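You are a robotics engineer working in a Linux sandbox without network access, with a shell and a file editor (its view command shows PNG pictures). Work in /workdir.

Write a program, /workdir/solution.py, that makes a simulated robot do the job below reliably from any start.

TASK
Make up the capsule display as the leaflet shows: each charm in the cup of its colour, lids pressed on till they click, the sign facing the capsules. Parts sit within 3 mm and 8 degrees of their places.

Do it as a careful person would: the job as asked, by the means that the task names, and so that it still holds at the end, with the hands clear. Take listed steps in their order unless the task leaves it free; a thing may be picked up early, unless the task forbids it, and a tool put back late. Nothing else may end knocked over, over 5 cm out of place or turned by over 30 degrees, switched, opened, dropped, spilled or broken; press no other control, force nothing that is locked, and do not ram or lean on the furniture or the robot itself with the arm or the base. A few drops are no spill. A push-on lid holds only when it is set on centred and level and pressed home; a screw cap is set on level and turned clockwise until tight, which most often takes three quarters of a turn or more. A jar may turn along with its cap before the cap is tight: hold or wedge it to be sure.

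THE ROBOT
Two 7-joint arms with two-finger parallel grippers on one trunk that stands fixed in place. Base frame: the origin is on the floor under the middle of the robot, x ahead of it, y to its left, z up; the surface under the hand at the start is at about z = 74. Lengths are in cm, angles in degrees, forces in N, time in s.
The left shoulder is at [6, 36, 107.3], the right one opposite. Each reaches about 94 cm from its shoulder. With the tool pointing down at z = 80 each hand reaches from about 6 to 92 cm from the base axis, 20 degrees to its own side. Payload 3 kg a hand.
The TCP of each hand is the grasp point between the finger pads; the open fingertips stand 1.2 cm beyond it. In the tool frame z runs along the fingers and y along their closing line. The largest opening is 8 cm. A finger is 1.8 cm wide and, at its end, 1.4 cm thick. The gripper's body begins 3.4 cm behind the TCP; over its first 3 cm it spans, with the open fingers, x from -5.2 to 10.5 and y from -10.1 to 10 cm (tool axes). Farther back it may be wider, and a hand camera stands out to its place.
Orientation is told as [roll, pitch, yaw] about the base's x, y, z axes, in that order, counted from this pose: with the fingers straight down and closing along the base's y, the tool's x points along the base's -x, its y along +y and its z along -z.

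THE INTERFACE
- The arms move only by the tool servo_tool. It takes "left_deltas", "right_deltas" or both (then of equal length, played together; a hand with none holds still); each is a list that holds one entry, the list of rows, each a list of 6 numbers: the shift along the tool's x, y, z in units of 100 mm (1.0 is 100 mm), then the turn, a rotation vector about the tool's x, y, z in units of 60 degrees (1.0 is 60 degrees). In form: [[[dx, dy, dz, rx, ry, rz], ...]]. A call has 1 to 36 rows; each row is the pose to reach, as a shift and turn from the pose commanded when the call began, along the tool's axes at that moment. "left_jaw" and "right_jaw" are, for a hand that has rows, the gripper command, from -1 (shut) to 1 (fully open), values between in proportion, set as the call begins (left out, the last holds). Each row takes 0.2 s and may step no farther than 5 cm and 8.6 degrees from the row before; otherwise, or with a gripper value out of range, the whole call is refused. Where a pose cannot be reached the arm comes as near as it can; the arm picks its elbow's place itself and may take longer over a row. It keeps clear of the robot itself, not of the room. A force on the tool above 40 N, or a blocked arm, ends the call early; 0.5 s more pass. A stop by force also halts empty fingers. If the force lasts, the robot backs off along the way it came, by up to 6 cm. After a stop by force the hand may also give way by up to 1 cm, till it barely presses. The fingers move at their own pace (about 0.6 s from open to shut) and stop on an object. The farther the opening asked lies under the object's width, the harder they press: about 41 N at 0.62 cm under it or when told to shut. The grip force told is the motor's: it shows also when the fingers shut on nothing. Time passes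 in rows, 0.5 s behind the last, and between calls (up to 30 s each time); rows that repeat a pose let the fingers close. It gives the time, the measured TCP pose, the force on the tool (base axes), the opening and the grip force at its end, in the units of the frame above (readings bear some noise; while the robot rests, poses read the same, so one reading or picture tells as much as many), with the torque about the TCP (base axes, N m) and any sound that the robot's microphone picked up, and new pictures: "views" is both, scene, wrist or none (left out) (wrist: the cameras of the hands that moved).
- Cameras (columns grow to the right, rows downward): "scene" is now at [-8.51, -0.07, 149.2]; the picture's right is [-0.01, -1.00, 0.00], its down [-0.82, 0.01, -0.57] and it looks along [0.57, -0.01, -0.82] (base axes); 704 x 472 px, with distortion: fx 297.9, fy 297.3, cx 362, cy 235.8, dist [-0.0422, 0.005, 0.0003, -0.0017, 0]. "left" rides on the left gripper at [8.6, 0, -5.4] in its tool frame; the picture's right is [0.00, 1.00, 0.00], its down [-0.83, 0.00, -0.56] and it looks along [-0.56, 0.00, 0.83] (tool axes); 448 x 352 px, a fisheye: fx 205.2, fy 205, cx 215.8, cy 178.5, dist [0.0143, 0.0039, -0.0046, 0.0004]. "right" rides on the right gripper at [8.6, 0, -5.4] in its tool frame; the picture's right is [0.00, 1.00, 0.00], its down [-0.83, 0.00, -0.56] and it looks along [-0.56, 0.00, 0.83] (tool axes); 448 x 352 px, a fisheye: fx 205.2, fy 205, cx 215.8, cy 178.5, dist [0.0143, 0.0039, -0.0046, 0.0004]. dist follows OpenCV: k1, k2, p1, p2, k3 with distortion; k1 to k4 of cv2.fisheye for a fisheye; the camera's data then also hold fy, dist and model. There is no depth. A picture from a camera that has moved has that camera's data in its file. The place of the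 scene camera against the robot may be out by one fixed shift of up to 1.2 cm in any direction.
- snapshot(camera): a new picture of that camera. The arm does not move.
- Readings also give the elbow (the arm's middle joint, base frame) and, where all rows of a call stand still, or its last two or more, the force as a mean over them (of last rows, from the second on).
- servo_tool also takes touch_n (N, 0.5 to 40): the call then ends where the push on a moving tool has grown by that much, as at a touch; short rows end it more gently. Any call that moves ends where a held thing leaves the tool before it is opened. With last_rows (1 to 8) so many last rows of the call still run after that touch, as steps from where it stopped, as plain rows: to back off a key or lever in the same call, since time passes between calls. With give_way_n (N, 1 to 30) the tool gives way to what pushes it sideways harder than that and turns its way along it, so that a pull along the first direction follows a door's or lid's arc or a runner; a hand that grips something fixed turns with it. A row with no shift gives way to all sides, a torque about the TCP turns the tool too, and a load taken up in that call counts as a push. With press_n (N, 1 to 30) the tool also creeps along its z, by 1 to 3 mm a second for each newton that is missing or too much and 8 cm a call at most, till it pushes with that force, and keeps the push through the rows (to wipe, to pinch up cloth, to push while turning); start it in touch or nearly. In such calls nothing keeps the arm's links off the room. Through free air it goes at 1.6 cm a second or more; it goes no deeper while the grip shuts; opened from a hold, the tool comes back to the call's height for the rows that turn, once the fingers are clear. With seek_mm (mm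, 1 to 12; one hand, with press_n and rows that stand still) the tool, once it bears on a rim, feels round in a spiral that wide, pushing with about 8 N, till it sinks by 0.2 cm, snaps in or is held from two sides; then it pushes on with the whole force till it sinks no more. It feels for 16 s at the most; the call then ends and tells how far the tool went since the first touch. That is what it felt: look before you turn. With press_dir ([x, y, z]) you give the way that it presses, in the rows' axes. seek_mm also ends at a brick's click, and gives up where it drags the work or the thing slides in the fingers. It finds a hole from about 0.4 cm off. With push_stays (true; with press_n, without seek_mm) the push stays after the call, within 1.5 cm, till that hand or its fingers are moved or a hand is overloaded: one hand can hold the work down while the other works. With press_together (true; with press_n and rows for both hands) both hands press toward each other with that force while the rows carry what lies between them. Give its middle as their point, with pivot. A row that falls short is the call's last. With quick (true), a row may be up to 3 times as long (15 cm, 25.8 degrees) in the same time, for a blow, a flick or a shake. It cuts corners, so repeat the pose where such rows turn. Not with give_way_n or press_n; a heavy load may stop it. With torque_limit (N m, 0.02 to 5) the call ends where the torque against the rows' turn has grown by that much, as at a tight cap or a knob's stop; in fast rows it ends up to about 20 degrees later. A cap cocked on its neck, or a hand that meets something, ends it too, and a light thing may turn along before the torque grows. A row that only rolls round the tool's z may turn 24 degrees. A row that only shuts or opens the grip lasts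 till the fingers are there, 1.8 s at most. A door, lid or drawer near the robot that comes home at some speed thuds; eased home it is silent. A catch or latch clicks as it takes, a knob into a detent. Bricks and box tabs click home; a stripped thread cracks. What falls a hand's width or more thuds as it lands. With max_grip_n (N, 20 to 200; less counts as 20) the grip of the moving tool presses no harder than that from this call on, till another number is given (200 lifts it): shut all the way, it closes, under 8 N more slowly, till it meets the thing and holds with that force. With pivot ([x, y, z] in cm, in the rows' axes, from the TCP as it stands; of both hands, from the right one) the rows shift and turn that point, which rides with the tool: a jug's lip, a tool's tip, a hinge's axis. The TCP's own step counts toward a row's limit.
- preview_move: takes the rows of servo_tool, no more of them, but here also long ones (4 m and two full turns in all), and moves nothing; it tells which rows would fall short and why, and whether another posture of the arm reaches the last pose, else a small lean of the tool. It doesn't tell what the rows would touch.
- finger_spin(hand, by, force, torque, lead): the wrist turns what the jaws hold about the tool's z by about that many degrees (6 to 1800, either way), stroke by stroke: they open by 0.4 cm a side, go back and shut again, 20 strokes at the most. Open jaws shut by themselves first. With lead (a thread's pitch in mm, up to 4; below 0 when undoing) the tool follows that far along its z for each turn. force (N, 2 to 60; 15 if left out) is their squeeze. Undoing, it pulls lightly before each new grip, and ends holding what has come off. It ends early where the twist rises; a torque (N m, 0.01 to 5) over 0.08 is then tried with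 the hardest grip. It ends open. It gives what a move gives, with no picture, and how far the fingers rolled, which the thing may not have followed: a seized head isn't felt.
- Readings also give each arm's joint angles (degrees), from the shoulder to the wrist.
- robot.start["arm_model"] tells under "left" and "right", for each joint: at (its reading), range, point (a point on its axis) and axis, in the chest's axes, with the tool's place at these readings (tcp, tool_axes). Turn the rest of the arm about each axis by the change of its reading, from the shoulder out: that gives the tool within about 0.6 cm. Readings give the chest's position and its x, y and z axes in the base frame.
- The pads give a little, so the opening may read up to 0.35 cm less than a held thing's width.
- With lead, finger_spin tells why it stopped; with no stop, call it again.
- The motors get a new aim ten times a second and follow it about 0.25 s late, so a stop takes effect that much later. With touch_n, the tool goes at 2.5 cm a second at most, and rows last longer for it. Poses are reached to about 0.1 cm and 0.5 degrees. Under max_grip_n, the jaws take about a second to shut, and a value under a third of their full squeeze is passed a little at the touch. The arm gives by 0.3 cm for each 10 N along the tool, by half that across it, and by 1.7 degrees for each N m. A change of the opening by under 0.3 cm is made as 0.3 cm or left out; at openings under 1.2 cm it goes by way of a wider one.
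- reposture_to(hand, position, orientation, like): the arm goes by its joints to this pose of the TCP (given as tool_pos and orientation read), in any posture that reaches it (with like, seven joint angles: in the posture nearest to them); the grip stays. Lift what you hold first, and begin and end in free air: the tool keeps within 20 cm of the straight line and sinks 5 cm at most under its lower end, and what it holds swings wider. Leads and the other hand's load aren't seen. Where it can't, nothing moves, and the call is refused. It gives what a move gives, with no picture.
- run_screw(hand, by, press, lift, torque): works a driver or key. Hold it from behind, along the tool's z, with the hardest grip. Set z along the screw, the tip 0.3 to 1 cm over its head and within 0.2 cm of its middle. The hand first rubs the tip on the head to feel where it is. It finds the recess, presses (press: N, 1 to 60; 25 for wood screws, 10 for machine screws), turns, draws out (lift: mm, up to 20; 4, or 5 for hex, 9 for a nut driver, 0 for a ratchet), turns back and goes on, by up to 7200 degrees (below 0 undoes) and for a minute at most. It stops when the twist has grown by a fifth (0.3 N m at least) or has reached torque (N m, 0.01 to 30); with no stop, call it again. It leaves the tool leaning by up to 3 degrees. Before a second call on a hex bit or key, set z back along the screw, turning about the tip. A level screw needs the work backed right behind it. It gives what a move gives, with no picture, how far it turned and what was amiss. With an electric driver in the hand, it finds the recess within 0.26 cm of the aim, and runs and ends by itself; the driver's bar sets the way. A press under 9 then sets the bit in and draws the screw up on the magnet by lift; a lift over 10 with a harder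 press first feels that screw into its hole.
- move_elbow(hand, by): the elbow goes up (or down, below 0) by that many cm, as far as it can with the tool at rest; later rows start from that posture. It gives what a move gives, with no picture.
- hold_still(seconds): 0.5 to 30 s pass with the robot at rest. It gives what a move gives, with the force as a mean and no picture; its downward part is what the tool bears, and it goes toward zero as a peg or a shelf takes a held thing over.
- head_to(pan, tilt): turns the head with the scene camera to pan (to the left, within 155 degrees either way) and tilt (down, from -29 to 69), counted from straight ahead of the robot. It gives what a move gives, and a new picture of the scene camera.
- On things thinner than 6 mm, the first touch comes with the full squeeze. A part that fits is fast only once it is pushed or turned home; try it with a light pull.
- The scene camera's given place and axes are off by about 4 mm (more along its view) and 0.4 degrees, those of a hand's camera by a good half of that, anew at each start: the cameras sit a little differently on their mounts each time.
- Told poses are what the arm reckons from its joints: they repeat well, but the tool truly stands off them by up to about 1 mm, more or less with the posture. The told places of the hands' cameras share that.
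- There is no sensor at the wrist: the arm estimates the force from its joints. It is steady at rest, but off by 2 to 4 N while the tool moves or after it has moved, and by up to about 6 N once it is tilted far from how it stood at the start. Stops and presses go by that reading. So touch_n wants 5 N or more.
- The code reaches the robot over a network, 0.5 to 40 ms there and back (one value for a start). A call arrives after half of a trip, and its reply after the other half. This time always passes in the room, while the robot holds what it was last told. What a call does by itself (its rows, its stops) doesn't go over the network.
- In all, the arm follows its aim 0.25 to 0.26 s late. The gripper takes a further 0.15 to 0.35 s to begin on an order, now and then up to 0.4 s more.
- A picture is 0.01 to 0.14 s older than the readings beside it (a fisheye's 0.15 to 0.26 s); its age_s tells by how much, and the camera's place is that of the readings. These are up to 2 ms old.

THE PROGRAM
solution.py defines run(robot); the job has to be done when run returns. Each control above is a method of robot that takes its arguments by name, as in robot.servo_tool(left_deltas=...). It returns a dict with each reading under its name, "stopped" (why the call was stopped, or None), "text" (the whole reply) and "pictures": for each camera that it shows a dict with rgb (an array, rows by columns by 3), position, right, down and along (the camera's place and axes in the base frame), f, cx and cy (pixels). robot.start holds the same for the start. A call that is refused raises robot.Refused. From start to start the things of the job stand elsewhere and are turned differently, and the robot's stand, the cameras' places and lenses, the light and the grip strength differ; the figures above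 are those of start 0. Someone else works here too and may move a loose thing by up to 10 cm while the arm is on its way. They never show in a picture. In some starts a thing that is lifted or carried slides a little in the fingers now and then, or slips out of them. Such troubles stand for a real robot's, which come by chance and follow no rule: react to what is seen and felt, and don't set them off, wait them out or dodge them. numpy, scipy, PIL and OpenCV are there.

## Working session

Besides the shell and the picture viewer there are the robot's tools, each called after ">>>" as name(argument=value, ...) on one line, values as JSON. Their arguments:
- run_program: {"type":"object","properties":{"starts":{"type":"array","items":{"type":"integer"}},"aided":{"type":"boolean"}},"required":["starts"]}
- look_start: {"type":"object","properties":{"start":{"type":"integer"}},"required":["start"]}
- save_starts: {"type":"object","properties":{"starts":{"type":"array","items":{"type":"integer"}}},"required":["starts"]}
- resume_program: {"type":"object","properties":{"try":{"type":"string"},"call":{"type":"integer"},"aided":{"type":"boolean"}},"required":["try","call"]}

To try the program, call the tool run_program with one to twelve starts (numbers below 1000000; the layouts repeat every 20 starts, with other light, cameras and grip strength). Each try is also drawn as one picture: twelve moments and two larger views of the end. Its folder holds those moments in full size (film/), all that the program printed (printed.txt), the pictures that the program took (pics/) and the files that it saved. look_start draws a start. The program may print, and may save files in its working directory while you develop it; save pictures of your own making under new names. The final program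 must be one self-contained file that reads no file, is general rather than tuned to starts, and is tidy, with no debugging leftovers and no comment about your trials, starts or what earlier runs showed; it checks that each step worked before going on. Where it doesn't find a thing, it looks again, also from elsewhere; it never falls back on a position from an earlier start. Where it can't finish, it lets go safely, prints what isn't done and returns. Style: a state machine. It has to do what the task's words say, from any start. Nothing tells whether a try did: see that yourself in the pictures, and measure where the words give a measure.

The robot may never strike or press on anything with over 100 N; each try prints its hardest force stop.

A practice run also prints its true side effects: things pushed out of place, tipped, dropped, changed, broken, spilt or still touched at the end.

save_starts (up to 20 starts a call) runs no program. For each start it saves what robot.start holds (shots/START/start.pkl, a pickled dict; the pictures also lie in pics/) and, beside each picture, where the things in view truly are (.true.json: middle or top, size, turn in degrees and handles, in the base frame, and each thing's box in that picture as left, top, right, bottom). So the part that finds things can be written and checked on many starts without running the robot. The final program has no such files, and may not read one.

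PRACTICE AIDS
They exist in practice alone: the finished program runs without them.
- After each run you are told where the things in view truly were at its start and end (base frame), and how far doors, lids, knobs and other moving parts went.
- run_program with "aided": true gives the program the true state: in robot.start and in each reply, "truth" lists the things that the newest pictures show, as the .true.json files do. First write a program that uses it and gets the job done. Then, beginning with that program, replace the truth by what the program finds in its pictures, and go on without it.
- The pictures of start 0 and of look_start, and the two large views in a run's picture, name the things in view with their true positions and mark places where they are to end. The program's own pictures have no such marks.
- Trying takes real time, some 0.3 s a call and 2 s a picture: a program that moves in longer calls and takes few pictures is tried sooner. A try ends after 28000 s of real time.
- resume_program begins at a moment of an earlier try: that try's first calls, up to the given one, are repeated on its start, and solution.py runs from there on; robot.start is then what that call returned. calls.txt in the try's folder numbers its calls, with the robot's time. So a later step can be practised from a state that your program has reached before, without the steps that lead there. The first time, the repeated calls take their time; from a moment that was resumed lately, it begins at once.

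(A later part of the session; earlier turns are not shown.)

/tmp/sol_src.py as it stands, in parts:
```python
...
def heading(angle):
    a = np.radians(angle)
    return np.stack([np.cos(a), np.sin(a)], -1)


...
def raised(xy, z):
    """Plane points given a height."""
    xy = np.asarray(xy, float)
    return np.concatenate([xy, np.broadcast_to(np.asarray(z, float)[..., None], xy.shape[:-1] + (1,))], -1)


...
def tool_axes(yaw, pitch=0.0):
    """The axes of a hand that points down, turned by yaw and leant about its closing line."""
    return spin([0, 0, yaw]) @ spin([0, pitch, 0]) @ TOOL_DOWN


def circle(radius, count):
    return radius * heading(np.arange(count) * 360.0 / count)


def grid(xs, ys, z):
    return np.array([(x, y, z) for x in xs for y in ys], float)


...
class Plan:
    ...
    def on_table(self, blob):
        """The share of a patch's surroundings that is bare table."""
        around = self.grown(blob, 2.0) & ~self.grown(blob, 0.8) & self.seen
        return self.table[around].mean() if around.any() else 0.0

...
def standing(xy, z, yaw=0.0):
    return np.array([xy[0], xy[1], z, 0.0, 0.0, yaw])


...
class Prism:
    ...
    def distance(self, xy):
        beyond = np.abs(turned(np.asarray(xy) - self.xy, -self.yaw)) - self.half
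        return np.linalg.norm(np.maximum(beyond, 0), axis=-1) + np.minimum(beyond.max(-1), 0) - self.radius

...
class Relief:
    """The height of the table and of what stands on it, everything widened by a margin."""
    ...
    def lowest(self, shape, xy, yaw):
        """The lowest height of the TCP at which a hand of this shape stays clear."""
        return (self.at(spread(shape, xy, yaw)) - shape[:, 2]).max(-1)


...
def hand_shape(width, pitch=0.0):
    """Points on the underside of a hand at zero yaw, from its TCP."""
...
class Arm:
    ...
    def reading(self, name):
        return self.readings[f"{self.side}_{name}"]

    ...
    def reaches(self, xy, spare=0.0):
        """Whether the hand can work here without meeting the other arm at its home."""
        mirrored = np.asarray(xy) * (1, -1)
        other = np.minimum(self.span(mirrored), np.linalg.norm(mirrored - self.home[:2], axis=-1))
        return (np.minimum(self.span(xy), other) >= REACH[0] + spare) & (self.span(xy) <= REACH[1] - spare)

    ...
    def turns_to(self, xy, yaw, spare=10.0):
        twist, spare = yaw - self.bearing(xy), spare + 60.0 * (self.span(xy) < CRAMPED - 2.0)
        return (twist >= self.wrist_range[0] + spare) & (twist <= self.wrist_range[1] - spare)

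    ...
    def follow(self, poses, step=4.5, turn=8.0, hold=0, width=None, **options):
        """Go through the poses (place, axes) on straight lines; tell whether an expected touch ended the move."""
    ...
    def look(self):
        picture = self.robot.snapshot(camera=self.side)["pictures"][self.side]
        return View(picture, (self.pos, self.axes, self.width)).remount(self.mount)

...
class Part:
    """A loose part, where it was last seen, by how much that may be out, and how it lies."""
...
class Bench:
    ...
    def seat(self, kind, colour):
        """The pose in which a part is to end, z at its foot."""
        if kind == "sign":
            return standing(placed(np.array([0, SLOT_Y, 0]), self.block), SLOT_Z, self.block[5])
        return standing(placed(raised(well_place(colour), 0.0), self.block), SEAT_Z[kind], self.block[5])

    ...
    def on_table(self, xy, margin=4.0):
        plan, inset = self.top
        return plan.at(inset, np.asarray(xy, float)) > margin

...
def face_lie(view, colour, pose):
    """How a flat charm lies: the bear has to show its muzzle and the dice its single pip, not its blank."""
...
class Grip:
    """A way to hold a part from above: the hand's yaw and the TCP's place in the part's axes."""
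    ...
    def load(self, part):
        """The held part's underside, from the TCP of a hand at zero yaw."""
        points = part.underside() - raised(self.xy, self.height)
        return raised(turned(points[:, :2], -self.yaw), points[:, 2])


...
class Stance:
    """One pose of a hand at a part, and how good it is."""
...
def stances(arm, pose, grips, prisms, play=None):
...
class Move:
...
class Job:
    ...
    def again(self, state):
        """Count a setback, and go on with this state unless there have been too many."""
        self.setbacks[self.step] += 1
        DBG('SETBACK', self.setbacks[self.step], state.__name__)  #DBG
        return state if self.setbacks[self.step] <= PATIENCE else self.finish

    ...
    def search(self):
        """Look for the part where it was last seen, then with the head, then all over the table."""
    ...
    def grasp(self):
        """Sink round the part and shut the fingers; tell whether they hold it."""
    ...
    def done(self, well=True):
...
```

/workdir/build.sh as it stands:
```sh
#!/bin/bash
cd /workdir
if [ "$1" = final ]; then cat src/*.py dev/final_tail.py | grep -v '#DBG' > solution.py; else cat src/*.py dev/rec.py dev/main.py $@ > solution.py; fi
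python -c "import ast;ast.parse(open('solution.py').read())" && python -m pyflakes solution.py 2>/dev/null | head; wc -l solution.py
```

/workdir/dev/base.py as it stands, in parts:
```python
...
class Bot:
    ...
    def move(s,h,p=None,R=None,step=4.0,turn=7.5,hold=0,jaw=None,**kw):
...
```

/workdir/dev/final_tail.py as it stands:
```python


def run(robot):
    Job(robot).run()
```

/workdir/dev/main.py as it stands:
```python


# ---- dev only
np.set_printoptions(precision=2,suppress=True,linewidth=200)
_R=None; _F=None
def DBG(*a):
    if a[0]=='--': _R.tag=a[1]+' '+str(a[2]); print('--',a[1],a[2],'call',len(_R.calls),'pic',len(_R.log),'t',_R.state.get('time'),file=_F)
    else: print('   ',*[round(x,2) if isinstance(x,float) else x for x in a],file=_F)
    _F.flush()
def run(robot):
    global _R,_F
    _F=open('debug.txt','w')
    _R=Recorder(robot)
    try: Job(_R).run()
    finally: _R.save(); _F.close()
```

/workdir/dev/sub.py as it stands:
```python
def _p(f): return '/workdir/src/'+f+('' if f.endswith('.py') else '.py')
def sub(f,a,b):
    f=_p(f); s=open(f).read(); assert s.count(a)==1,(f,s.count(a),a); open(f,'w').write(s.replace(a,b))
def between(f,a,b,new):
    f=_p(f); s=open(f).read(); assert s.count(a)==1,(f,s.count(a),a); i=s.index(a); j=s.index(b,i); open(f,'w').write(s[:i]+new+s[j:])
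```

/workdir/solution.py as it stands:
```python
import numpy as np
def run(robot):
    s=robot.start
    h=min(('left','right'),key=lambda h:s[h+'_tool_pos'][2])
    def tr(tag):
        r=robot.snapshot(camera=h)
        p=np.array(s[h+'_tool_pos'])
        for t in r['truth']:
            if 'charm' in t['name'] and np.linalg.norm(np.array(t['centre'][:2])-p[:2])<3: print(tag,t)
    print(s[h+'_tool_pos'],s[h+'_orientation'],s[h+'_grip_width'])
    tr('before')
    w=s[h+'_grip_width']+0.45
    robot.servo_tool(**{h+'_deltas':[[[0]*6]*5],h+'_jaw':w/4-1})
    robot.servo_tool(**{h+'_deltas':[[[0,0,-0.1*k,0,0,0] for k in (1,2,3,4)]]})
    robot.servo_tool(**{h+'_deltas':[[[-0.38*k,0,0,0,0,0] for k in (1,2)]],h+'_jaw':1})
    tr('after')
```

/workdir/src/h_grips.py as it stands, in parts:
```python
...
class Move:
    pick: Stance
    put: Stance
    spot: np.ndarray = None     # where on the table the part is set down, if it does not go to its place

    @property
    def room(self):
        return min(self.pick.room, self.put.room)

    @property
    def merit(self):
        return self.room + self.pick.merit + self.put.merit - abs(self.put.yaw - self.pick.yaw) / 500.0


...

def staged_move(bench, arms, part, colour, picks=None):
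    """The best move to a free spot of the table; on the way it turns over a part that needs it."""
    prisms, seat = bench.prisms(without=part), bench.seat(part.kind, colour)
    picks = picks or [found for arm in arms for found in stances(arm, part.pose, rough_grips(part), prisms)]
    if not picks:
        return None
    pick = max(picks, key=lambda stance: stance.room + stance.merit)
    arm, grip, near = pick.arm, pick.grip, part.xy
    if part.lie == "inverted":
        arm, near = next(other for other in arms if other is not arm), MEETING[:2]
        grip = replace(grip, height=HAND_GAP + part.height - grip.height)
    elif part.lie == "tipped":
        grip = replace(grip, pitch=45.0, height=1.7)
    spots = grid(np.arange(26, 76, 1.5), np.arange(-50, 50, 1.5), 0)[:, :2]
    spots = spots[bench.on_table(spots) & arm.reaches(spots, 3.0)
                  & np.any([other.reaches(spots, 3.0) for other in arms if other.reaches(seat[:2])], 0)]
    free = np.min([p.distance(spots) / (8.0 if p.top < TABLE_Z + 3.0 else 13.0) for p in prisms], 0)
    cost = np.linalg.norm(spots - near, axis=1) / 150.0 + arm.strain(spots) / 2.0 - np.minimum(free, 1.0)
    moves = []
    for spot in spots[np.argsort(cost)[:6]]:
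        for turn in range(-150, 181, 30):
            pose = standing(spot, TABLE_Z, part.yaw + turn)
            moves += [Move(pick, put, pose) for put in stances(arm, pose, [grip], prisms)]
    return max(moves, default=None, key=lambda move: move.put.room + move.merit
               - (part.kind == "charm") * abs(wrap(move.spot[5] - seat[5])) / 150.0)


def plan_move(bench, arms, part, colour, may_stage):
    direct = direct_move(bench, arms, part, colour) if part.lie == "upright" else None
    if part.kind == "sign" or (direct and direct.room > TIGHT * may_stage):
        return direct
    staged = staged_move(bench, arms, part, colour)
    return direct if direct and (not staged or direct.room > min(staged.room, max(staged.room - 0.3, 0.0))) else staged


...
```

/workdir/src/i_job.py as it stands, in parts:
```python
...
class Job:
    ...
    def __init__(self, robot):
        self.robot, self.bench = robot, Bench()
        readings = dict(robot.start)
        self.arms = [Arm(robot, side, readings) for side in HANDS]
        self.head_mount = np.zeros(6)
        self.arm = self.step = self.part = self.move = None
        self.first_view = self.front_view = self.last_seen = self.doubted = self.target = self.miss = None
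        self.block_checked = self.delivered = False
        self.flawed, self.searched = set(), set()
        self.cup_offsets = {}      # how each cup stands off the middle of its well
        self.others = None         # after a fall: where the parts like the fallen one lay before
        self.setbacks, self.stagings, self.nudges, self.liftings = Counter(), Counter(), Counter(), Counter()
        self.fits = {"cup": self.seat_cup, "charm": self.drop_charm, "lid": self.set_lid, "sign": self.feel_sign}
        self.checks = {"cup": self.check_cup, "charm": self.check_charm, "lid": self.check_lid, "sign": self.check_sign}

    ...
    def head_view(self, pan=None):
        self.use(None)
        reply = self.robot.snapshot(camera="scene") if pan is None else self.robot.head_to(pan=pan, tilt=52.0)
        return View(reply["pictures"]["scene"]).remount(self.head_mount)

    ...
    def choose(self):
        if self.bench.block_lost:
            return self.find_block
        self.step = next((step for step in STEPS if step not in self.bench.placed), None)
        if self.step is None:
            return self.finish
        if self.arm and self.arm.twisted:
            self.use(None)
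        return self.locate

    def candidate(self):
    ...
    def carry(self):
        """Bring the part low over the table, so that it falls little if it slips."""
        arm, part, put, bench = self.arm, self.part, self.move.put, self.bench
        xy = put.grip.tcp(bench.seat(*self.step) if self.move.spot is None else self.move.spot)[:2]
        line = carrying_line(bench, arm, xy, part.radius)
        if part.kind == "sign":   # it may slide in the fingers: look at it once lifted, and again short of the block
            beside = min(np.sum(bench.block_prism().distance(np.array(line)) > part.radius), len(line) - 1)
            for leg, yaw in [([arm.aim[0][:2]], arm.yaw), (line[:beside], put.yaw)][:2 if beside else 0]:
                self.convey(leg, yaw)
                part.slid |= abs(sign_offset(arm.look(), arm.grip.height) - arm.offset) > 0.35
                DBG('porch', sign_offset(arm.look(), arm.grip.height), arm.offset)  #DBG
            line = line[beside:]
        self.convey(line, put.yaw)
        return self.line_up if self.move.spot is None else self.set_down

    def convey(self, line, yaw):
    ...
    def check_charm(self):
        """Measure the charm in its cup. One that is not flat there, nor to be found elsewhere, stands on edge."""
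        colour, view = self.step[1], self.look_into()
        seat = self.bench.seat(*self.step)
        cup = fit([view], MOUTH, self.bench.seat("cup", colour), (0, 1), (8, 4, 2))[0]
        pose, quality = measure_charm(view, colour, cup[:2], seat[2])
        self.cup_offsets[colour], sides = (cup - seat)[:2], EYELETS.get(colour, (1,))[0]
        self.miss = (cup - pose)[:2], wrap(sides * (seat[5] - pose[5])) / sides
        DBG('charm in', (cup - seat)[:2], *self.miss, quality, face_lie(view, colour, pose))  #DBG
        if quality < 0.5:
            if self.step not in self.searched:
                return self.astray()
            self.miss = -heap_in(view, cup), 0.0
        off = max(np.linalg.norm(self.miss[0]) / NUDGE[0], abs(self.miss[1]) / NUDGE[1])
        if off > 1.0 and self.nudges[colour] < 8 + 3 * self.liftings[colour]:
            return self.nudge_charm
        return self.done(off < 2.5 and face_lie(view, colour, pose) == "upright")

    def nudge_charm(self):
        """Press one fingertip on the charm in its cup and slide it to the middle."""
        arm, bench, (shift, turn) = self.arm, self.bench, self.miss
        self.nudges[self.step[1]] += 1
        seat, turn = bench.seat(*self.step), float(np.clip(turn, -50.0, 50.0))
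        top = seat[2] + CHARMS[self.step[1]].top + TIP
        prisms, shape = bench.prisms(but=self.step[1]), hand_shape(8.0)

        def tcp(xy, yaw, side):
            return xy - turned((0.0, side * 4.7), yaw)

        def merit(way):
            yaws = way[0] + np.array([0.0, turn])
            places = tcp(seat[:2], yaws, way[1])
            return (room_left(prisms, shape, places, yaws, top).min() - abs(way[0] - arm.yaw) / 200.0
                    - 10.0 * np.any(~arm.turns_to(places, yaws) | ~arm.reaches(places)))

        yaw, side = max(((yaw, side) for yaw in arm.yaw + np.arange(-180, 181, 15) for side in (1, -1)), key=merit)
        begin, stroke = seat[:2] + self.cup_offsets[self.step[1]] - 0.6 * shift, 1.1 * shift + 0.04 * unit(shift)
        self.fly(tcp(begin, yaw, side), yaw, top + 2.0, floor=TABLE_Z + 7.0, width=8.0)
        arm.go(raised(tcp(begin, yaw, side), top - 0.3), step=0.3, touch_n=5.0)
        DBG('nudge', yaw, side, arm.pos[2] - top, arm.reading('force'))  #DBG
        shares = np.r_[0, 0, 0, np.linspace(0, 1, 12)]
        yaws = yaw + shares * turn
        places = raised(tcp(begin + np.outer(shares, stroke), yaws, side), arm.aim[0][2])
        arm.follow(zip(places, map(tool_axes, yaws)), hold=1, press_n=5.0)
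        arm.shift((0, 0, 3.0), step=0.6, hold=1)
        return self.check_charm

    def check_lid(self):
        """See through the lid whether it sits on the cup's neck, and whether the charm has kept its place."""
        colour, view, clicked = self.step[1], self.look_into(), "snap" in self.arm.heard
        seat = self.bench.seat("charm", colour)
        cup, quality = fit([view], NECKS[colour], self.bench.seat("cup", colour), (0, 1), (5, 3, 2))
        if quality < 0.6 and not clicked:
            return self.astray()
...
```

```bash
cd /workdir && sed -i 's/+0.45$/+2.0/' solution.py && grep -n "w=s" solution.py; grep -h DROP runs/*/debug.txt | cut -c1-170 | awk '$2=="green"' | head -50
```

```text
12:    w=s[h+'_grip_width']+2.0
    DROP green 1.9 0.8 90 w 1.87 d(x,y) [-0.04  0.09] dyaw 0.0 tilt 0 0 z 76.4 74.6
    DROP green 1.9 5.0 90 w 1.87 d(x,y) [-0.09 -0.04] dyaw 0.0 tilt 0 0 z 76.4 74.6
    DROP green 2.15 0.8 90 w 1.87 d(x,y) [-0.22  0.02] dyaw 0.0 tilt 0 0 z 76.2 74.6
    DROP green 2.15 5.0 90 w 1.87 d(x,y) [0. 0.] dyaw 0.0 tilt 0 0 z 76.1 74.6
    DROP green 1.9 0.35 90 w 1.87 d(x,y) [0. 0.] dyaw 0.0 tilt 1 0 z 76.4 74.6
    DROP green 1.9 0.8 90 w 1.87 d(x,y) [0. 0.] dyaw 0.0 tilt 0 0 z 76.4 74.6
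    DROP green 1.9 5.0 90 w 1.87 d(x,y) [0. 0.] dyaw 0.0 tilt 0 0 z 76.4 74.6
    DROP green 2.15 0.8 90 w 1.87 d(x,y) [0. 0.] dyaw 0.0 tilt 0 0 z 76.1 74.6
    DROP green 2.15 5.0 90 w 1.87 d(x,y) [0. 0.] dyaw 0.0 tilt 0 0 z 76.1 74.6
    DROP green 1.9 0.35 90 w 1.87 d(x,y) [0. 0.] dyaw 0.0 tilt 1 0 z 76.4 74.6
    DROP green 1.9 0.8 90 w 1.87 d(x,y) [ 0.04 -0.09] dyaw 0.0 tilt 0 0 z 76.5 74.6
    DROP green 1.9 5.0 90 w 1.87 d(x,y) [0. 0.] dyaw 0.0 tilt 0 0 z 76.4 74.6
    DROP green 2.15 0.8 90 w 1.87 d(x,y) [0. 0.] dyaw 0.0 tilt 0 0 z 76.1 74.6
    DROP green 2.15 5.0 90 w 1.87 d(x,y) [ 0.04 -0.09] dyaw 0.0 tilt 0 0 z 76.2 74.6
    DROP green 1.9 0.35 90 w 1.87 d(x,y) [0. 0.] dyaw 0.0 tilt 0 0 z 76.4 74.6
    DROP green 1.9 0.8 90 w 1.89 d(x,y) [ 0. -0.] dyaw 0.0 tilt 0 0 z 76.4 74.6
    DROP green 1.9 5.0 90 w 1.89 d(x,y) [ 0. -0.] dyaw 0.0 tilt 0 0 z 76.4 74.6
    DROP green 2.15 0.8 90 w 1.89 d(x,y) [ 0.1  -0.01] dyaw -1.0 tilt 0 0 z 76.2 74.6
    DROP green 2.15 5.0 90 w 1.89 d(x,y) [0.11 0.09] dyaw 0.0 tilt 0 0 z 76.1 74.6
    DROP green 1.9 0.35 90 w 1.89 d(x,y) [ 0. -0.] dyaw 0.0 tilt 0 0 z 76.4 74.6
    DROP green 1.9 0.8 90 w 1.89 d(x,y) [-0.01 -0.1 ] dyaw 0.0 tilt 0 0 z 76.4 74.6
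    DROP green 1.9 5.0 90 w 1.89 d(x,y) [ 0.1  -0.01] dyaw 0.0 tilt 0 0 z 76.4 74.6
    DROP green 2.15 0.8 90 w 1.89 d(x,y) [0.11 0.09] dyaw 0.0 tilt 0 0 z 76.1 74.6
    DROP green 2.15 5.0 90 w 1.89 d(x,y) [ 0. -0.] dyaw 0.0 tilt 0 0 z 76.1 74.6
    DROP green 1.9 0.35 90 w 1.89 d(x,y) [ 0. -0.] dyaw 0.0 tilt 0 0 z 76.4 74.6
    DROP green 1.9 0.8 90 w 1.89 d(x,y) [ 0. -0.] dyaw 0.0 tilt 0 0 z 76.4 74.6
    DROP green 1.9 5.0 90 w 1.89 d(x,y) [-0.01 -0.1 ] dyaw 0.0 tilt 0 0 z 76.4 74.6
    DROP green 2.15 0.8 90 w 1.89 d(x,y) [-0.1   0.01] dyaw -1.0 tilt 0 0 z 76.2 74.6
    DROP green 2.15 5.0 90 w 1.89 d(x,y) [ 0. -0.] dyaw 0.0 tilt 0 0 z 76.2 74.6
    DROP green 1.9 0.35 90 w 1.89 d(x,y) [ 0. -0.] dyaw 0.0 tilt 0 0 z 76.3 74.6
```

>>> resume_program(try="037_start50204", call=247, aided=true)

```text
start 50204: the program ran to its end; ended at 477 s after 5 calls; force stops 0; side effects: none; picture: runs/039_start50204/film.png
truly, at the start (base frame, cm): capsule display block middle [49.5, 1.0, 75.2], turned -90.0 degrees; capsule cup middle [36.1, 25.3, 75.3], turned -170.0 degrees; heart charm middle [46.9, 18.5, 74.6], turned 83.0 degrees; capsule cup middle [32.1, 15.8, 75.3], turned -152.0 degrees; star charm middle [58.4, -12.7, 74.6], turned -135.0 degrees; capsule cup middle [35.2, 34.7, 75.3], turned -86.0 degrees; dice charm middle [51.9, -16.5, 74.8], turned -151.0 degrees; capsule cup middle [46.2, 28.8, 75.3], turned -139.0 degrees; bear charm middle [52.6, 21.2, 74.6], turned 14.0 degrees; capsule sign middle [54.6, -24.4, 78.8], turned -85.0 degrees; capsule lid middle [33.5, -6.0, 75.3], turned -14.0 degrees; capsule lid middle [34.8, -18.5, 75.3], turned -158.0 degrees; capsule lid middle [35.2, -28.6, 75.3], turned -113.0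 degrees; capsule lid middle [55.4, -34.9, 75.3], turned -174.0 degrees; sign rest middle [54.6, -24.4, 75.1], turned -85.0 degrees; bead loop middle [89.9, 24.5, 104.1], turned -86.0 degrees
truly, at the end (base frame, cm): capsule display block middle [49.5, 1.0, 75.2], turned -90.0 degrees; capsule cup middle [47.8, 11.1, 76.7], turned -170.0 degrees; heart charm middle [47.8, 11.1, 76.4], turned -90.0 degrees; capsule cup middle [47.8, 4.4, 76.7], turned -152.0 degrees; star charm middle [47.9, 4.3, 76.4], turned -90.0 degrees; capsule cup middle [47.8, -2.3, 76.7], turned -83.0 degrees; dice charm middle [47.7, -2.4, 76.6], turned -90.0 degrees; capsule cup middle [47.8, -9.2, 76.7], turned -135.0 degrees; bear charm middle [47.7, -9.0, 76.4], turned -91.0 degrees; capsule sign middle [54.6, -24.4, 78.8], turned -85.0 degrees; capsule lid middle [33.5, -6.0, 75.3], turned -14.0 degrees; capsule lid middle [34.8, -18.5, 75.3], turned -158.0 degrees; capsule lid middle [35.2, -28.6, 75.3], turned -113.0 degrees; capsule lid middle [55.4, -34.9, 75.3], turned -174.0 degrees; sign rest middle [54.6, -24.4, 75.1], turned -85.0 degrees; leaflet middle [76.4, -9.1, 87.3], turned -78.0 degrees
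[47.78, -9.13, 79.44] [-0.1, 0.0, -0.1] 1.89
before {'name': 'bear charm', 'centre': [47.7, -9.1, 78.2], 'size': [2.0, 2.1, 1.3], 'yaw': -90.0, 'tilt': 1, 'foot_top_z': [77.5, 78.9]}
after {'name': 'bear charm', 'centre': [47.7, -9.0, 76.4], 'size': [2.0, 2.1, 1.3], 'yaw': -91.0, 'tilt': 0, 'foot_top_z': [75.8, 77.1]}
```

```bash
cd /workdir && python - <<'E'
s=open('solution.py').read()
s=s.replace("    tr('before')\n","    for k in range(6):\n        tr('before'); r=robot.hold_still(seconds=0.5); print(r['time'],r[h+'_grip_width'],r[h+'_finger_force'])\n").replace('+2.0','+0.45')
open('solution.py','w').write(s)
E
```

```text
(no output)
```

>>> resume_program(try="037_start50204", call=247, aided=true)

```text
start 50204: the program ran to its end; ended at 483 s after 16 calls; force stops 0; side effects: none; picture: runs/040_start50204/film.png
truly, at the start (base frame, cm): capsule display block middle [49.5, 1.0, 75.2], turned -90.0 degrees; capsule cup middle [36.1, 25.3, 75.3], turned -170.0 degrees; heart charm middle [46.9, 18.5, 74.6], turned 83.0 degrees; capsule cup middle [32.1, 15.8, 75.3], turned -152.0 degrees; star charm middle [58.4, -12.7, 74.6], turned -135.0 degrees; capsule cup middle [35.2, 34.7, 75.3], turned -86.0 degrees; dice charm middle [51.9, -16.5, 74.8], turned -151.0 degrees; capsule cup middle [46.2, 28.8, 75.3], turned -139.0 degrees; bear charm middle [52.6, 21.2, 74.6], turned 14.0 degrees; capsule sign middle [54.6, -24.4, 78.8], turned -85.0 degrees; capsule lid middle [33.5, -6.0, 75.3], turned -14.0 degrees; capsule lid middle [34.8, -18.5, 75.3], turned -158.0 degrees; capsule lid middle [35.2, -28.6, 75.3], turned -113.0 degrees; capsule lid middle [55.4, -34.9, 75.3], turned -174.0 degrees; sign rest middle [54.6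, -24.4, 75.1], turned -85.0 degrees; bead loop middle [89.9, 24.5, 104.1], turned -86.0 degrees
truly, at the end (base frame, cm): capsule display block middle [49.5, 1.0, 75.2], turned -90.0 degrees; capsule cup middle [47.8, 11.1, 76.7], turned -170.0 degrees; heart charm middle [47.8, 11.1, 76.4], turned -90.0 degrees; capsule cup middle [47.8, 4.4, 76.7], turned -152.0 degrees; star charm middle [47.9, 4.3, 76.4], turned -90.0 degrees; capsule cup middle [47.8, -2.3, 76.7], turned -83.0 degrees; dice charm middle [47.7, -2.4, 76.6], turned -90.0 degrees; capsule cup middle [47.8, -9.2, 76.7], turned -135.0 degrees; bear charm middle [47.5, -9.1, 76.4], turned -91.0 degrees; capsule sign middle [54.6, -24.4, 78.8], turned -85.0 degrees; capsule lid middle [33.5, -6.0, 75.3], turned -14.0 degrees; capsule lid middle [34.8, -18.5, 75.3], turned -158.0 degrees; capsule lid middle [35.2, -28.6, 75.3], turned -113.0 degrees; capsule lid middle [55.4, -34.9, 75.3], turned -174.0 degrees; sign rest middle [54.6, -24.4, 75.1], turned -85.0 degrees; leaflet middle [76.4, -9.1, 87.3], turned -78.0 degrees
[47.78, -9.13, 79.44] [-0.1, 0.0, -0.1] 1.89
before {'name': 'bear charm', 'centre': [47.7, -9.1, 78.2], 'size': [2.0, 2.1, 1.3], 'yaw': -90.0, 'tilt': 1, 'foot_top_z': [77.5, 78.9]}
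473.8 1.89 17.0
before {'name': 'bear charm', 'centre': [47.8, -9.1, 78.2], 'size': [2.0, 2.1, 1.3], 'yaw': -90.0, 'tilt': 1, 'foot_top_z': [77.6, 78.9]}
474.8 1.89 17.3
before {'name': 'bear charm', 'centre': [47.7, -9.1, 78.2], 'size': [2.0, 2.1, 1.3], 'yaw': -90.0, 'tilt': 1, 'foot_top_z': [77.6, 78.9]}
475.8 1.89 17.1
before {'name': 'bear charm', 'centre': [47.7, -9.1, 78.2], 'size': [2.0, 2.1, 1.3], 'yaw': -90.0, 'tilt': 1, 'foot_top_z': [77.6, 78.9]}
476.8 1.89 17.4
before {'name': 'bear charm', 'centre': [47.8, -9.1, 78.2], 'size': [2.0, 2.1, 1.3], 'yaw': -90.0, 'tilt': 1, 'foot_top_z': [77.6, 78.9]}
477.9 1.89 16.7
before {'name': 'bear charm', 'centre': [47.7, -9.1, 78.2], 'size': [2.0, 2.1, 1.3], 'yaw': -90.0, 'tilt': 1, 'foot_top_z': [77.6, 78.9]}
478.9 1.89 17.3
after {'name': 'bear charm', 'centre': [47.5, -9.1, 76.4], 'size': [2.0, 2.1, 1.3], 'yaw': -91.0, 'tilt': 0, 'foot_top_z': [75.8, 77.1]}
```

```bash
cd /workdir && cp runs/038_start50204/solution.py solution.py; cat runs/038_start50204/calls.txt | tail -7; cat runs/039_start50204/calls.txt | tail -7
```

```text
246 471.4 s servo_tool
247 472.7 s servo_tool
248 472.7 s snapshot
249 474.5 s servo_tool
250 475.8 s servo_tool
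251 477.2 s servo_tool
252 477.2 s snapshot
246 471.4 s servo_tool
247 472.7 s servo_tool
248 472.7 s snapshot
249 474.7 s servo_tool
250 476.0 s servo_tool
251 477.4 s servo_tool
252 477.4 s snapshot
```

>>> resume_program(try="037_start50204", call=247, aided=true)

```text
start 50204: the program ran to its end; ended at 477 s after 5 calls; force stops 0; side effects: none; picture: runs/041_start50204/film.png
truly, at the start (base frame, cm): capsule display block middle [49.5, 1.0, 75.2], turned -90.0 degrees; capsule cup middle [36.1, 25.3, 75.3], turned -170.0 degrees; heart charm middle [46.9, 18.5, 74.6], turned 83.0 degrees; capsule cup middle [32.1, 15.8, 75.3], turned -152.0 degrees; star charm middle [58.4, -12.7, 74.6], turned -135.0 degrees; capsule cup middle [35.2, 34.7, 75.3], turned -86.0 degrees; dice charm middle [51.9, -16.5, 74.8], turned -151.0 degrees; capsule cup middle [46.2, 28.8, 75.3], turned -139.0 degrees; bear charm middle [52.6, 21.2, 74.6], turned 14.0 degrees; capsule sign middle [54.6, -24.4, 78.8], turned -85.0 degrees; capsule lid middle [33.5, -6.0, 75.3], turned -14.0 degrees; capsule lid middle [34.8, -18.5, 75.3], turned -158.0 degrees; capsule lid middle [35.2, -28.6, 75.3], turned -113.0 degrees; capsule lid middle [55.4, -34.9, 75.3], turned -174.0 degrees; sign rest middle [54.6, -24.4, 75.1], turned -85.0 degrees; bead loop middle [89.9, 24.5, 104.1], turned -86.0 degrees
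truly, at the end (base frame, cm): capsule display block middle [49.5, 1.0, 75.2], turned -90.0 degrees; capsule cup middle [47.8, 11.1, 76.7], turned -170.0 degrees; heart charm middle [47.8, 11.1, 76.4], turned -90.0 degrees; capsule cup middle [47.8, 4.4, 76.7], turned -152.0 degrees; star charm middle [47.9, 4.3, 76.4], turned -90.0 degrees; capsule cup middle [47.8, -2.3, 76.7], turned -83.0 degrees; dice charm middle [47.7, -2.4, 76.6], turned -90.0 degrees; capsule cup middle [47.8, -9.2, 76.7], turned -135.0 degrees; bear charm middle [47.7, -9.1, 76.4], turned -90.0 degrees; capsule sign middle [54.6, -24.4, 78.8], turned -85.0 degrees; capsule lid middle [33.5, -6.0, 75.3], turned -14.0 degrees; capsule lid middle [34.8, -18.5, 75.3], turned -158.0 degrees; capsule lid middle [35.2, -28.6, 75.3], turned -113.0 degrees; capsule lid middle [55.4, -34.9, 75.3], turned -174.0 degrees; sign rest middle [54.6, -24.4, 75.1], turned -85.0 degrees; leaflet middle [76.4, -9.1, 87.3], turned -78.0 degrees
[47.78, -9.13, 79.44] [-0.1, 0.0, -0.1] 1.89
before {'name': 'bear charm', 'centre': [47.7, -9.1, 78.2], 'size': [2.0, 2.1, 1.3], 'yaw': -90.0, 'tilt': 1, 'foot_top_z': [77.5, 78.9]}
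after {'name': 'bear charm', 'centre': [47.7, -9.1, 76.4], 'size': [2.0, 2.1, 1.3], 'yaw': -90.0, 'tilt': 0, 'foot_top_z': [75.8, 77.1]}
```

```bash
cd /workdir && python - <<'E'
import pickle
st=pickle.load(open('shots/0/start.pkl','rb'))
for h in('left','right'): print(st['arm_model'][h]['range'])
E
grep -l "TRUE" runs/*/debug.txt | tail -4; for f in $(grep -l "TRUE" runs/*/debug.txt | tail -2); do echo $f; grep -E "TRUE|set down|RAISED|move " $f | cut -c1-170 | grep -A2 "capsule cup" | head -24; done; cat dev/e_fault.py | head -50; cat src/b_geom.py | sed -n 1,48p
```

```text
[[-164.0, 164.0], [-99.0, 99.0], [-164.0, 164.0], [6.0, 174.0], [-164.0, 164.0], [-33.0, 179.0], [-209.0, 119.0]]
[[-164.0, 164.0], [-99.0, 99.0], [-164.0, 164.0], [6.0, 174.0], [-164.0, 164.0], [-33.0, 179.0], [-209.0, 119.0]]
runs/013_start1/debug.txt
runs/013_start2/debug.txt
runs/013_start1/debug.txt
    TRUE {'name': 'capsule cup', 'centre': [36.8, -5.8, 75.3], 'size': [4.7, 4.7, 2.7], 'yaw': 152.0, 'tilt': 0, 'foot_top_z': [74.0, 76.7]}
    move inverted left Grip(yaw=270, xy=(0, 0), height=2.2, width=4.7, force=20.0, penalty=0.0, pitch=0.0, play=1.5) 0.0 2.0 0.0 2.0 [35.  14.5 74.   0.   0.  90. ]
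    TRUE {'name': 'capsule cup', 'centre': [36.8, -5.8, 75.3], 'size': [4.7, 4.7, 2.7], 'yaw': 152.0, 'tilt': 0, 'foot_top_z': [74.0, 76.7]}
    set down True [0.   0.01 0.22]
runs/013_start2/debug.txt
    TRUE {'name': 'capsule cup', 'centre': [43.4, 19.3, 75.3], 'size': [4.7, 4.7, 2.7], 'yaw': 65.0, 'tilt': 0, 'foot_top_z': [74.0, 76.7]}
    move inverted left Grip(yaw=310, xy=(0, 0), height=2.2, width=4.7, force=20.0, penalty=0.0, pitch=0.0, play=1.5) -5.0 2.0 -5.0 2.0 [41.  -0.5 74.   0.   0.  45. ]
    TRUE {'name': 'capsule cup', 'centre': [43.4, 19.3, 75.3], 'size': [4.7, 4.7, 2.7], 'yaw': 65.0, 'tilt': 0, 'foot_top_z': [74.0, 76.7]}
    set down True [-0.01  0.03  0.25]
    TRUE {'name': 'capsule cup', 'centre': [41.0, -0.5, 75.3], 'size': [4.7, 4.7, 2.7], 'yaw': -76.0, 'tilt': 180, 'foot_top_z': [74.0, 76.7]}
    move tipped left Grip(yaw=270, xy=(0, 0), height=2.6, width=4.7, force=20.0, penalty=0.0, pitch=-20.0, play=1.5) 0.0 2.0 30.0 2.0 [ 39.5  -2.   74.    0.    0.  120. 
    TRUE {'name': 'capsule cup', 'centre': [41.0, -0.5, 75.3], 'size': [4.7, 4.7, 2.7], 'yaw': -76.0, 'tilt': 180, 'foot_top_z': [74.0, 76.7]}
    set down True [ 0.02 -0.03  1.3 ]
    TRUE {'name': 'capsule cup', 'centre': [42.9, -0.2, 75.3], 'size': [4.7, 4.7, 2.7], 'yaw': -75.0, 'tilt': 0, 'foot_top_z': [74.0, 76.7]}


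# ---- experiment: let parts fall on the way
_RNG=np.random.default_rng()
FAULTS=Counter()
class Job(Job):
    def carry(self):
        arm=self.arm
        if self.step[0] not in FAULT_KINDS or FAULTS[self.step]>=1 or self.move.spot is not None: return super().carry()
        FAULTS[self.step]+=1
        plain=arm.follow
        def cut(poses,**kw):
            del arm.follow
            d=np.array([np.linalg.norm(p[0][:2]-poses[-1][0][:2]) for p in poses])
            want=_RNG.uniform(0.5,FAULT_FAR); k=max(2,int(np.abs(d-want).argmin()))
            plain(poses[:k+1],**kw)
            if d[k]<1.6: plain([(arm.aim[0]+raised(_RNG.normal(0,0.7,2),0.),arm.aim[1])])
            DBG('FAULT',d[k],arm.pos)
            arm.stay(4,width=arm.width+1.0); arm.shift((0,0,2.5)); arm.stay(6,width=0.0)
            raise Setback('injected')
        arm.follow=cut
        return super().carry()
FAULT_KINDS=('cup','charm','lid'); FAULT_FAR=8.0


# ---------------------------------------------------------------------------- geometry
def wrap(angle):
    return (angle + 180.0) % 360.0 - 180.0


def unit(vectors):
    return vectors / (np.linalg.norm(vectors, axis=-1, keepdims=True) + 1e-12)


def heading(angle):
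    a = np.radians(angle)
    return np.stack([np.cos(a), np.sin(a)], -1)


def turned(xy, angle):
    """Plane points turned about the origin."""
    xy = np.asarray(xy, float)
    c, s = np.cos(np.radians(angle)), np.sin(np.radians(angle))
    return np.stack([c * xy[..., 0] - s * xy[..., 1], s * xy[..., 0] + c * xy[..., 1]], -1)


def raised(xy, z):
    """Plane points given a height."""
    xy = np.asarray(xy, float)
    return np.concatenate([xy, np.broadcast_to(np.asarray(z, float)[..., None], xy.shape[:-1] + (1,))], -1)


def spin(vector):
    return Rotation.from_rotvec(vector, degrees=True).as_matrix()


def tool_axes(yaw, pitch=0.0):
    """The axes of a hand that points down, turned by yaw and leant about its closing line."""
    return spin([0, 0, yaw]) @ spin([0, pitch, 0]) @ TOOL_DOWN


def circle(radius, count):
    return radius * heading(np.arange(count) * 360.0 / count)


def grid(xs, ys, z):
    return np.array([(x, y, z) for x in xs for y in ys], float)


def disc(radius):
    return cv2.getStructuringElement(cv2.MORPH_ELLIPSE, (2 * round(radius) + 1,) * 2)
```

```bash
cd /workdir && cat > dev/e_pv.py <<'E'


class Job(Job):
    def survey(self):
        self.use(None)
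        first=True
        for arm in self.arms:
          for bearing in (-45,):
            for span in (35,42,50,58,66):
                xy=arm.shoulder+span*heading(bearing*arm.sign); line=''
                for twist in range(-150,151,30):
                    yaw=bearing*arm.sign+twist
                    if not arm.turns_to(xy,yaw): line+='    . '; continue
                    pos,axes=arm.aim
                    rows=[(raised(xy,92),tool_axes(yaw/2,0)),(raised(xy,86),tool_axes(yaw,-30))]+[(raised(xy,81),tool_axes(yaw,p)) for p in range(0,111,10)]
                    d=[[*(axes.T@(p-pos)/10),*(Rotation.from_matrix(axes.T@a).as_rotvec(degrees=True)/60)] for p,a in rows]
                    r=self.robot.preview_move(**{arm.side+'_deltas':[np.array(d).tolist()]})
                    import re
                    m=re.search(r'[Rr]ows? (\d+)',r['text'])
                    DBG(arm.side,span,twist,r['text'][:400].replace('\n',' | '))
                    if first: print({k:v for k,v in r.items() if k!='pictures'}); first=False
                    line+='%5s '%(m.group(1) if m else 'ok')
                print(arm.side,span,line)
        return None
E
./build.sh dev/e_pv.py
```

```text
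2107 solution.py
```

>>> run_program(starts=[4], aided=true)

```text
start 4: the program ran to its end; ended at 11 s after 93 calls; force stops 0; side effects: none; picture: runs/042_start4/film.png
truly, at the start (base frame, cm): capsule display block middle [49.5, 1.0, 75.2], turned -90.0 degrees; capsule cup middle [36.1, 25.4, 75.3], turned -170.0 degrees; heart charm middle [46.9, 18.5, 74.6], turned 83.0 degrees; capsule cup middle [32.1, 15.8, 75.3], turned -152.0 degrees; star charm middle [58.4, -12.7, 74.6], turned -135.0 degrees; capsule cup middle [35.1, 34.7, 75.3], turned -86.0 degrees; dice charm middle [51.9, -16.5, 74.8], turned -151.0 degrees; capsule cup middle [46.2, 28.8, 75.3], turned -138.0 degrees; bear charm middle [52.5, 21.2, 74.6], turned 14.0 degrees; capsule sign middle [54.6, -24.4, 78.8], turned -85.0 degrees; capsule lid middle [33.5, -6.0, 75.3], turned -14.0 degrees; capsule lid middle [34.8, -18.5, 75.3], turned -158.0 degrees; capsule lid middle [35.2, -28.6, 75.3], turned -113.0 degrees; capsule lid middle [55.4, -34.9, 75.3], turned -174.0 degrees; sign rest middle [54.6, -24.4, 75.1], turned -85.0 degrees; leaflet middle [76.4, -9.1, 87.3], turned -78.0 degrees
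truly, at the end (base frame, cm): capsule display block middle [49.5, 1.0, 75.2], turned -90.0 degrees; capsule cup middle [36.1, 25.4, 75.3], turned -170.0 degrees; heart charm middle [46.9, 18.5, 74.6], turned 83.0 degrees; capsule cup middle [32.1, 15.8, 75.3], turned -152.0 degrees; star charm middle [58.4, -12.7, 74.6], turned -135.0 degrees; capsule cup middle [35.1, 34.7, 75.3], turned -86.0 degrees; dice charm middle [51.9, -16.5, 74.8], turned -151.0 degrees; capsule cup middle [46.2, 28.8, 75.3], turned -138.0 degrees; bear charm middle [52.5, 21.2, 74.6], turned 14.0 degrees; capsule sign middle [54.6, -24.4, 78.8], turned -85.0 degrees; capsule lid middle [33.5, -6.0, 75.3], turned -14.0 degrees; capsule lid middle [34.8, -18.5, 75.3], turned -158.0 degrees; capsule lid middle [35.2, -28.6, 75.3], turned -113.0 degrees; capsule lid middle [55.4, -34.9, 75.3], turned -174.0 degrees; letter bead middle [39.9, 55.4, 75.6], turned -95.0 degrees; flower bead middle [39.9, 50.8, 75.4], turned -90.0 degrees
: [4.7, 4.7, 2.7], 'yaw': -86.0, 'tilt': 0, 'foot_top_z': [74.0, 76.7]}, {'name': 'dice charm', 'centre': [51.9, -16.5, 74.8], 'size': [1.7, 1.7, 1.7], 'yaw': -151.0, 'tilt': 0, 'foot_top_z': [74.0, 75.7]}, {'name': 'capsule cup', 'centre': [46.2, 28.8, 75.3], 'size': [4.7, 4.7, 2.7], 'yaw': -138.0, 'tilt': 0, 'foot_top_z': [74.0, 76.7]}, {'name': 'bear charm', 'centre': [52.5, 21.2, 74.6], 'size': [2.0, 2.1, 1.3], 'yaw': 14.0, 'tilt': 0, 'foot_top_z': [74.0, 75.3]}, {'name': 'capsule sign', 'centre': [54.6, -24.4, 78.8], 'size': [10.0, 0.3, 8.5], 'yaw': -85.0, 'tilt': 0, 'foot_top_z': [74.6, 83.1]}, {'name': 'capsule lid', 'centre': [33.5, -6.0, 75.3], 'size': [4.8, 4.8, 2.6], 'yaw': -14.0, 'tilt': 0, 'foot_top_z': [74.0, 76.6]}, {'name': 'capsule lid', 'centre':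 [34.8, -18.5, 75.3], 'size': [4.8, 4.8, 2.6], 'yaw': -158.0, 'tilt': 0, 'foot_top_z': [74.0, 76.6]}, {'name': 'capsule lid', 'centre': [35.2, -28.6, 75.3], 'size': [4.8, 4.8, 2.6], 'yaw': -113.0, 'tilt': 0, 'foot_top_z': [74.0, 76.6]}, {'name': 'capsule lid', 'centre': [55.4, -34.9, 75.3], 'size': [4.8, 4.8, 2.6], 'yaw': -174.0, 'tilt': 0, 'foot_top_z': [74.0, 76.6]}, {'name': 'letter bead', 'centre': [39.9, 55.4, 75.6], 'size': [1.4, 1.4, 1.4], 'yaw': -95.0, 'tilt': 0, 'foot_top_z': [74.9, 76.3]}, {'name': 'flower bead', 'centre': [39.9, 50.8, 75.4], 'size': [2.2, 2.2, 0.9], 'yaw': -90.0, 'tilt': 0, 'foot_top_z': [74.9, 75.8]}]}
left 35     2    13    13    ok    ok    ok    ok    ok    ok     .     . 
left 42     2    13    13    ok    ok    ok    ok    ok    ok     .     . 
left 50     2    13    ok    ok    14    12    14    ok    ok     .     . 
left 58     2    ok    ok    ok    11    10    11    ok    ok     .     . 
left 66     2    ok    ok    10     8     8     8    10    ok     .     . 
right 35     .     .    ok    ok    ok    ok    ok    ok    13    13     2 
right 42     .     .    ok    ok    ok    ok    ok    ok    13    13     2 
right 50     .     .    ok    ok    14    12    14    ok    ok    13     2 
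right 58     .     .    ok    ok    11    10    11    ok    ok    ok     2 
right 66     .     .    ok    11     8     8     8    11    ok    ok     2 
Not done: cup of the pink capsule, cup of the yellow capsule, cup of the blue capsule, cup of the green capsule, charm of the pink capsule, charm of the yellow capsule, charm of the blue capsule, charm of the green capsule, lid of the pink capsule, lid of the yellow capsule, lid of the blue capsule, lid of the green capsule, sign
```

```bash
cd /workdir/dev && cat > ed.py <<'E'
from sub import *
sub('a_head','''SAG = {''','''POUR = (-30.0, 90.0)           # a hand's pitch as it takes a cup that is to be emptied, and as it empties it
SAG = {''')
sub('h_grips','''    spot: np.ndarray = None     # where on the table the part is set down, if it does not go to its place
''','''    spot: np.ndarray = None     # where on the table the part is set down, if it does not go to its place
    pouring: bool = False       # whether it is only emptied there
''')
sub('h_grips','''def staged_move(bench''','''def table_spots(bench, arm, margin):
    spots = grid(np.arange(26, 76, 1.5), np.arange(-50, 50, 1.5), 0)[:, :2]
    return spots[bench.on_table(spots, margin) & arm.reaches(spots, 3.0)]


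def staged_move(bench''')
sub('h_grips','''    spots = grid(np.arange(26, 76, 1.5), np.arange(-50, 50, 1.5), 0)[:, :2]
    spots = spots[bench.on_table(spots) & arm.reaches(spots, 3.0)
                  & np.any([other.reaches(spots, 3.0) for other in arms if other.reaches(seat[:2])], 0)]
''','''    spots = table_spots(bench, arm, 4.0)
    spots = spots[np.any([other.reaches(spots, 3.0) for other in arms if other.reaches(seat[:2])], 0)]
''')
sub('h_grips','''def plan_move(bench''','''def pouring_move(bench, arms, cup):
    """The best move that takes a cup from its well to where the hand can lie level, low over the bare table."""
    prisms, moves = bench.prisms(), []
    grips = [Grip(yaw, (0, 0), 2.85, 4.7, 30.0, pitch=POUR[0], play=1.1) for yaw in range(0, 360, 10)]
    wrist = -WRIST * tool_axes(0.0, POUR[1])[:, 2]
    forearm = [wrist + raised(circle(radius, 3 * radius), 0.55 * radius - 7.5) for radius in (4, 8, 12, 16)]
    shape = np.vstack(forearm + [hand_shape(4.7, pitch) for pitch in np.linspace(*POUR, 5)])
    relief = Relief(prisms, 2.0)
    for arm, twist in product(arms, (-65.0, -45.0, 45.0, 65.0)):
        picks, spots = stances(arm, cup.pose, grips, prisms), table_spots(bench, arm, 8.0)
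        spots = spots[np.abs(arm.span(spots) - 46.0) < 8.0]   # only so far out does the wrist bend that way
        if picks and len(spots):
            pick, yaws = max(picks, key=lambda stance: stance.room + stance.merit), arm.bearing(spots) + twist
            heights = relief.lowest(shape, spots, yaws) + CLEAR
            merits = np.minimum(np.min([p.distance(spots) for p in prisms], 0), 9.0) / 3.0 - heights / 2.0
            best = merits.argmax()
            put = Stance(arm, pick.grip, yaws[best], ROOM, merits[best])
            moves.append(Move(pick, put, standing(spots[best], heights[best] - pick.grip.height), True))
    return max(moves, key=lambda move: move.merit, default=None)


def plan_move(bench''')
sub('i_job','''        self.setbacks, self.stagings, self.nudges, self.liftings = Counter(), Counter(), Counter(), Counter()
''','''        self.spilt = {}            # where charms were tipped out of their cups
        self.setbacks, self.stagings, self.nudges, self.liftings, self.emptyings = (Counter() for _ in range(5))
''')
sub('i_job','''        if self.arm and self.arm.twisted:
            self.use(None)
        return self.locate
''','''        if self.step in self.spilt:
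            self.last_seen, self.others = self.spilt.pop(self.step), []
        if self.arm and self.arm.twisted:
            self.use(None)
        return self.locate
''')
sub('i_job','''        return self.line_up if self.move.spot is None else self.set_down
''','''        return self.line_up if self.move.spot is None else self.pour if self.move.pouring else self.set_down
''')
sub('i_job','''        off = max(np.linalg.norm(self.miss[0]) / NUDGE[0], abs(self.miss[1]) / NUDGE[1])
        if off > 1.0 and self.nudges[colour] < 8 + 3 * self.liftings[colour]:
            return self.nudge_charm
        return self.done(off < 2.5 and face_lie(view, colour, pose) == "upright")
''','''        off = max(np.linalg.norm(self.miss[0]) / NUDGE[0], abs(self.miss[1]) / NUDGE[1])
        upright, may_empty = face_lie(view, colour, pose) == "upright", self.emptyings[colour] < 3
        if off > 1.0 and (upright or not may_empty) and self.nudges[colour] < 8 + 3 * self.liftings[colour]:
            return self.nudge_charm
        well = upright and off < 2.5
        return self.empty_cup if may_empty and not well else self.done(well)

    def empty_cup(self):
        """The fingers cannot take a charm that lies wrongly out of its cup: take the cup, to tip it out."""
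        bench, colour = self.bench, self.step[1]
        self.emptyings[colour] += 1
        self.part = Part("cup", colour, bench.seat(*self.step)[:2] + self.cup_offsets[colour], z=WELL_Z)
        self.spilt[self.step], self.nudges[colour] = self.part.xy, 0
        self.searched.discard(self.step)
        bench.placed -= {self.step, ("cup", colour)}
        self.step, self.delivered = ("cup", colour), True
        self.move = pouring_move(bench, self.arms, self.part)
        if self.move is None:
            return self.check
        pick = self.move.pick
        DBG('pouring', pick.arm.side, pick.yaw, pick.room, self.move.put.yaw, self.move.spot)  #DBG
        self.use(pick.arm)
        self.fly(self.part.xy, pick.yaw, TABLE_Z + 9.0, CRUISE_Z, pick.grip.pitch, 8.0)
        return self.carry if self.grasp() else self.again(self.check)

    def pour(self):
        """Lean the held cup till its charm slides out, and then look for a place to stand the cup."""
        arm, put, colour = self.arm, self.move.put, self.step[1]
        tcp = put.grip.tcp(self.move.spot)
        arm.go(tcp)
        with suppress(Setback):
            arm.go(tcp, tool_axes(put.yaw, POUR[1]), turn=5.0, hold=5)
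        DBG('poured', arm.pos - tcp, arm.pitch, arm.width, arm.reading('joint angles'), arm.readings['stopped'], arm.heard)  #DBG
        arm.look()  #DBG
        arm.follow([(tcp + (0, 0, 2.0), axes) for axes in (arm.aim[1], tool_axes(put.yaw, POUR[0]))], hold=1)
        self.spilt["charm", colour] = tcp[:2]
        self.bench.loose.append(Part("charm", colour, tcp[:2], doubt=4.0))
        self.move = staged_move(self.bench, self.arms, self.part, colour, [self.move.pick]) or self.move
        return self.again(self.carry)
''')
E
python ed.py && cat > e_empty.py <<'E'


# ---- experiment: go on from a resumed moment, with the state of that try replayed
import pickle, types, sys as _sys
class _Stop(BaseException): pass
class _Replay:
    def __init__(s,name,upto,Refused):
        s.start,s.calls=pickle.load(open(f'/workdir/runs/{name}/calls.pkl','rb')); s.pics={}; s.Refused=Refused
        for l in pickle.load(open(f'/workdir/runs/{name}/log.pkl','rb')): s.pics.setdefault(l['call']-1,{})[l['cam']]=l['pic']
        s.k=0; s.upto=upto
E
cat e_press.py | head -40; cat rp.py >/dev/null
```

```text
# ---- experiment: one press, resumed
def run(robot):
    arm=Arm(robot,'right',dict(robot.start))
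    C=np.array([66.80,-15.62]); U=heading(arm.bearing(C))
    def truth():
        T=robot.snapshot(camera='right')['truth']
        g=lambda w:np.array([t for t in T if w in t['name'] and np.linalg.norm(np.array(t['centre'][:2])-C)<2][0]['centre'])
        return g('cup'),g('charm'),g('lid')
    f=lambda v:'%.1f,%.1f'%tuple(v[:2]+1e-6)
    a=truth()
    for d in ((0,0),(.1,0),(-.15,0),(0,.12),(0,-.12),(0,0),(-.1,-.1),(.1,.1),(0,0)):
        s=f'{d}'
        for z in (80.0,79.7,79.42): arm.go(raised(arm.aim[0][:2]+C+d-arm.pos[:2],z),step=0.15,hold=1,touch_n=6.0)
        b=truth(); s+=f' off {f(b[2]-b[0])} z{b[2][2]} ch {f(b[1]-a[1])}'
        arm.stay(5,width=5.6); a=truth(); s+=f' |drop z{a[2][2]} off {f(a[2]-a[0])} cup {f(a[0]-b[0])} ch {f(a[1]-b[1])}'
        arm.go(raised(arm.aim[0][:2]+a[2][:2]-arm.pos[:2],78.95),hold=2)
        arm.stay(8,width=0.0,max_grip_n=20); b=truth(); s+=f' |grip cup {f(b[0]-a[0])} ch {f(b[1]-a[1])}'
        arm.go(raised(arm.aim[0][:2],80.3),step=0.1,hold=1); a=truth(); s+=f' |lift cup {f(a[0]-b[0])} ch {f(a[1]-b[1])}'
        print(s)
```

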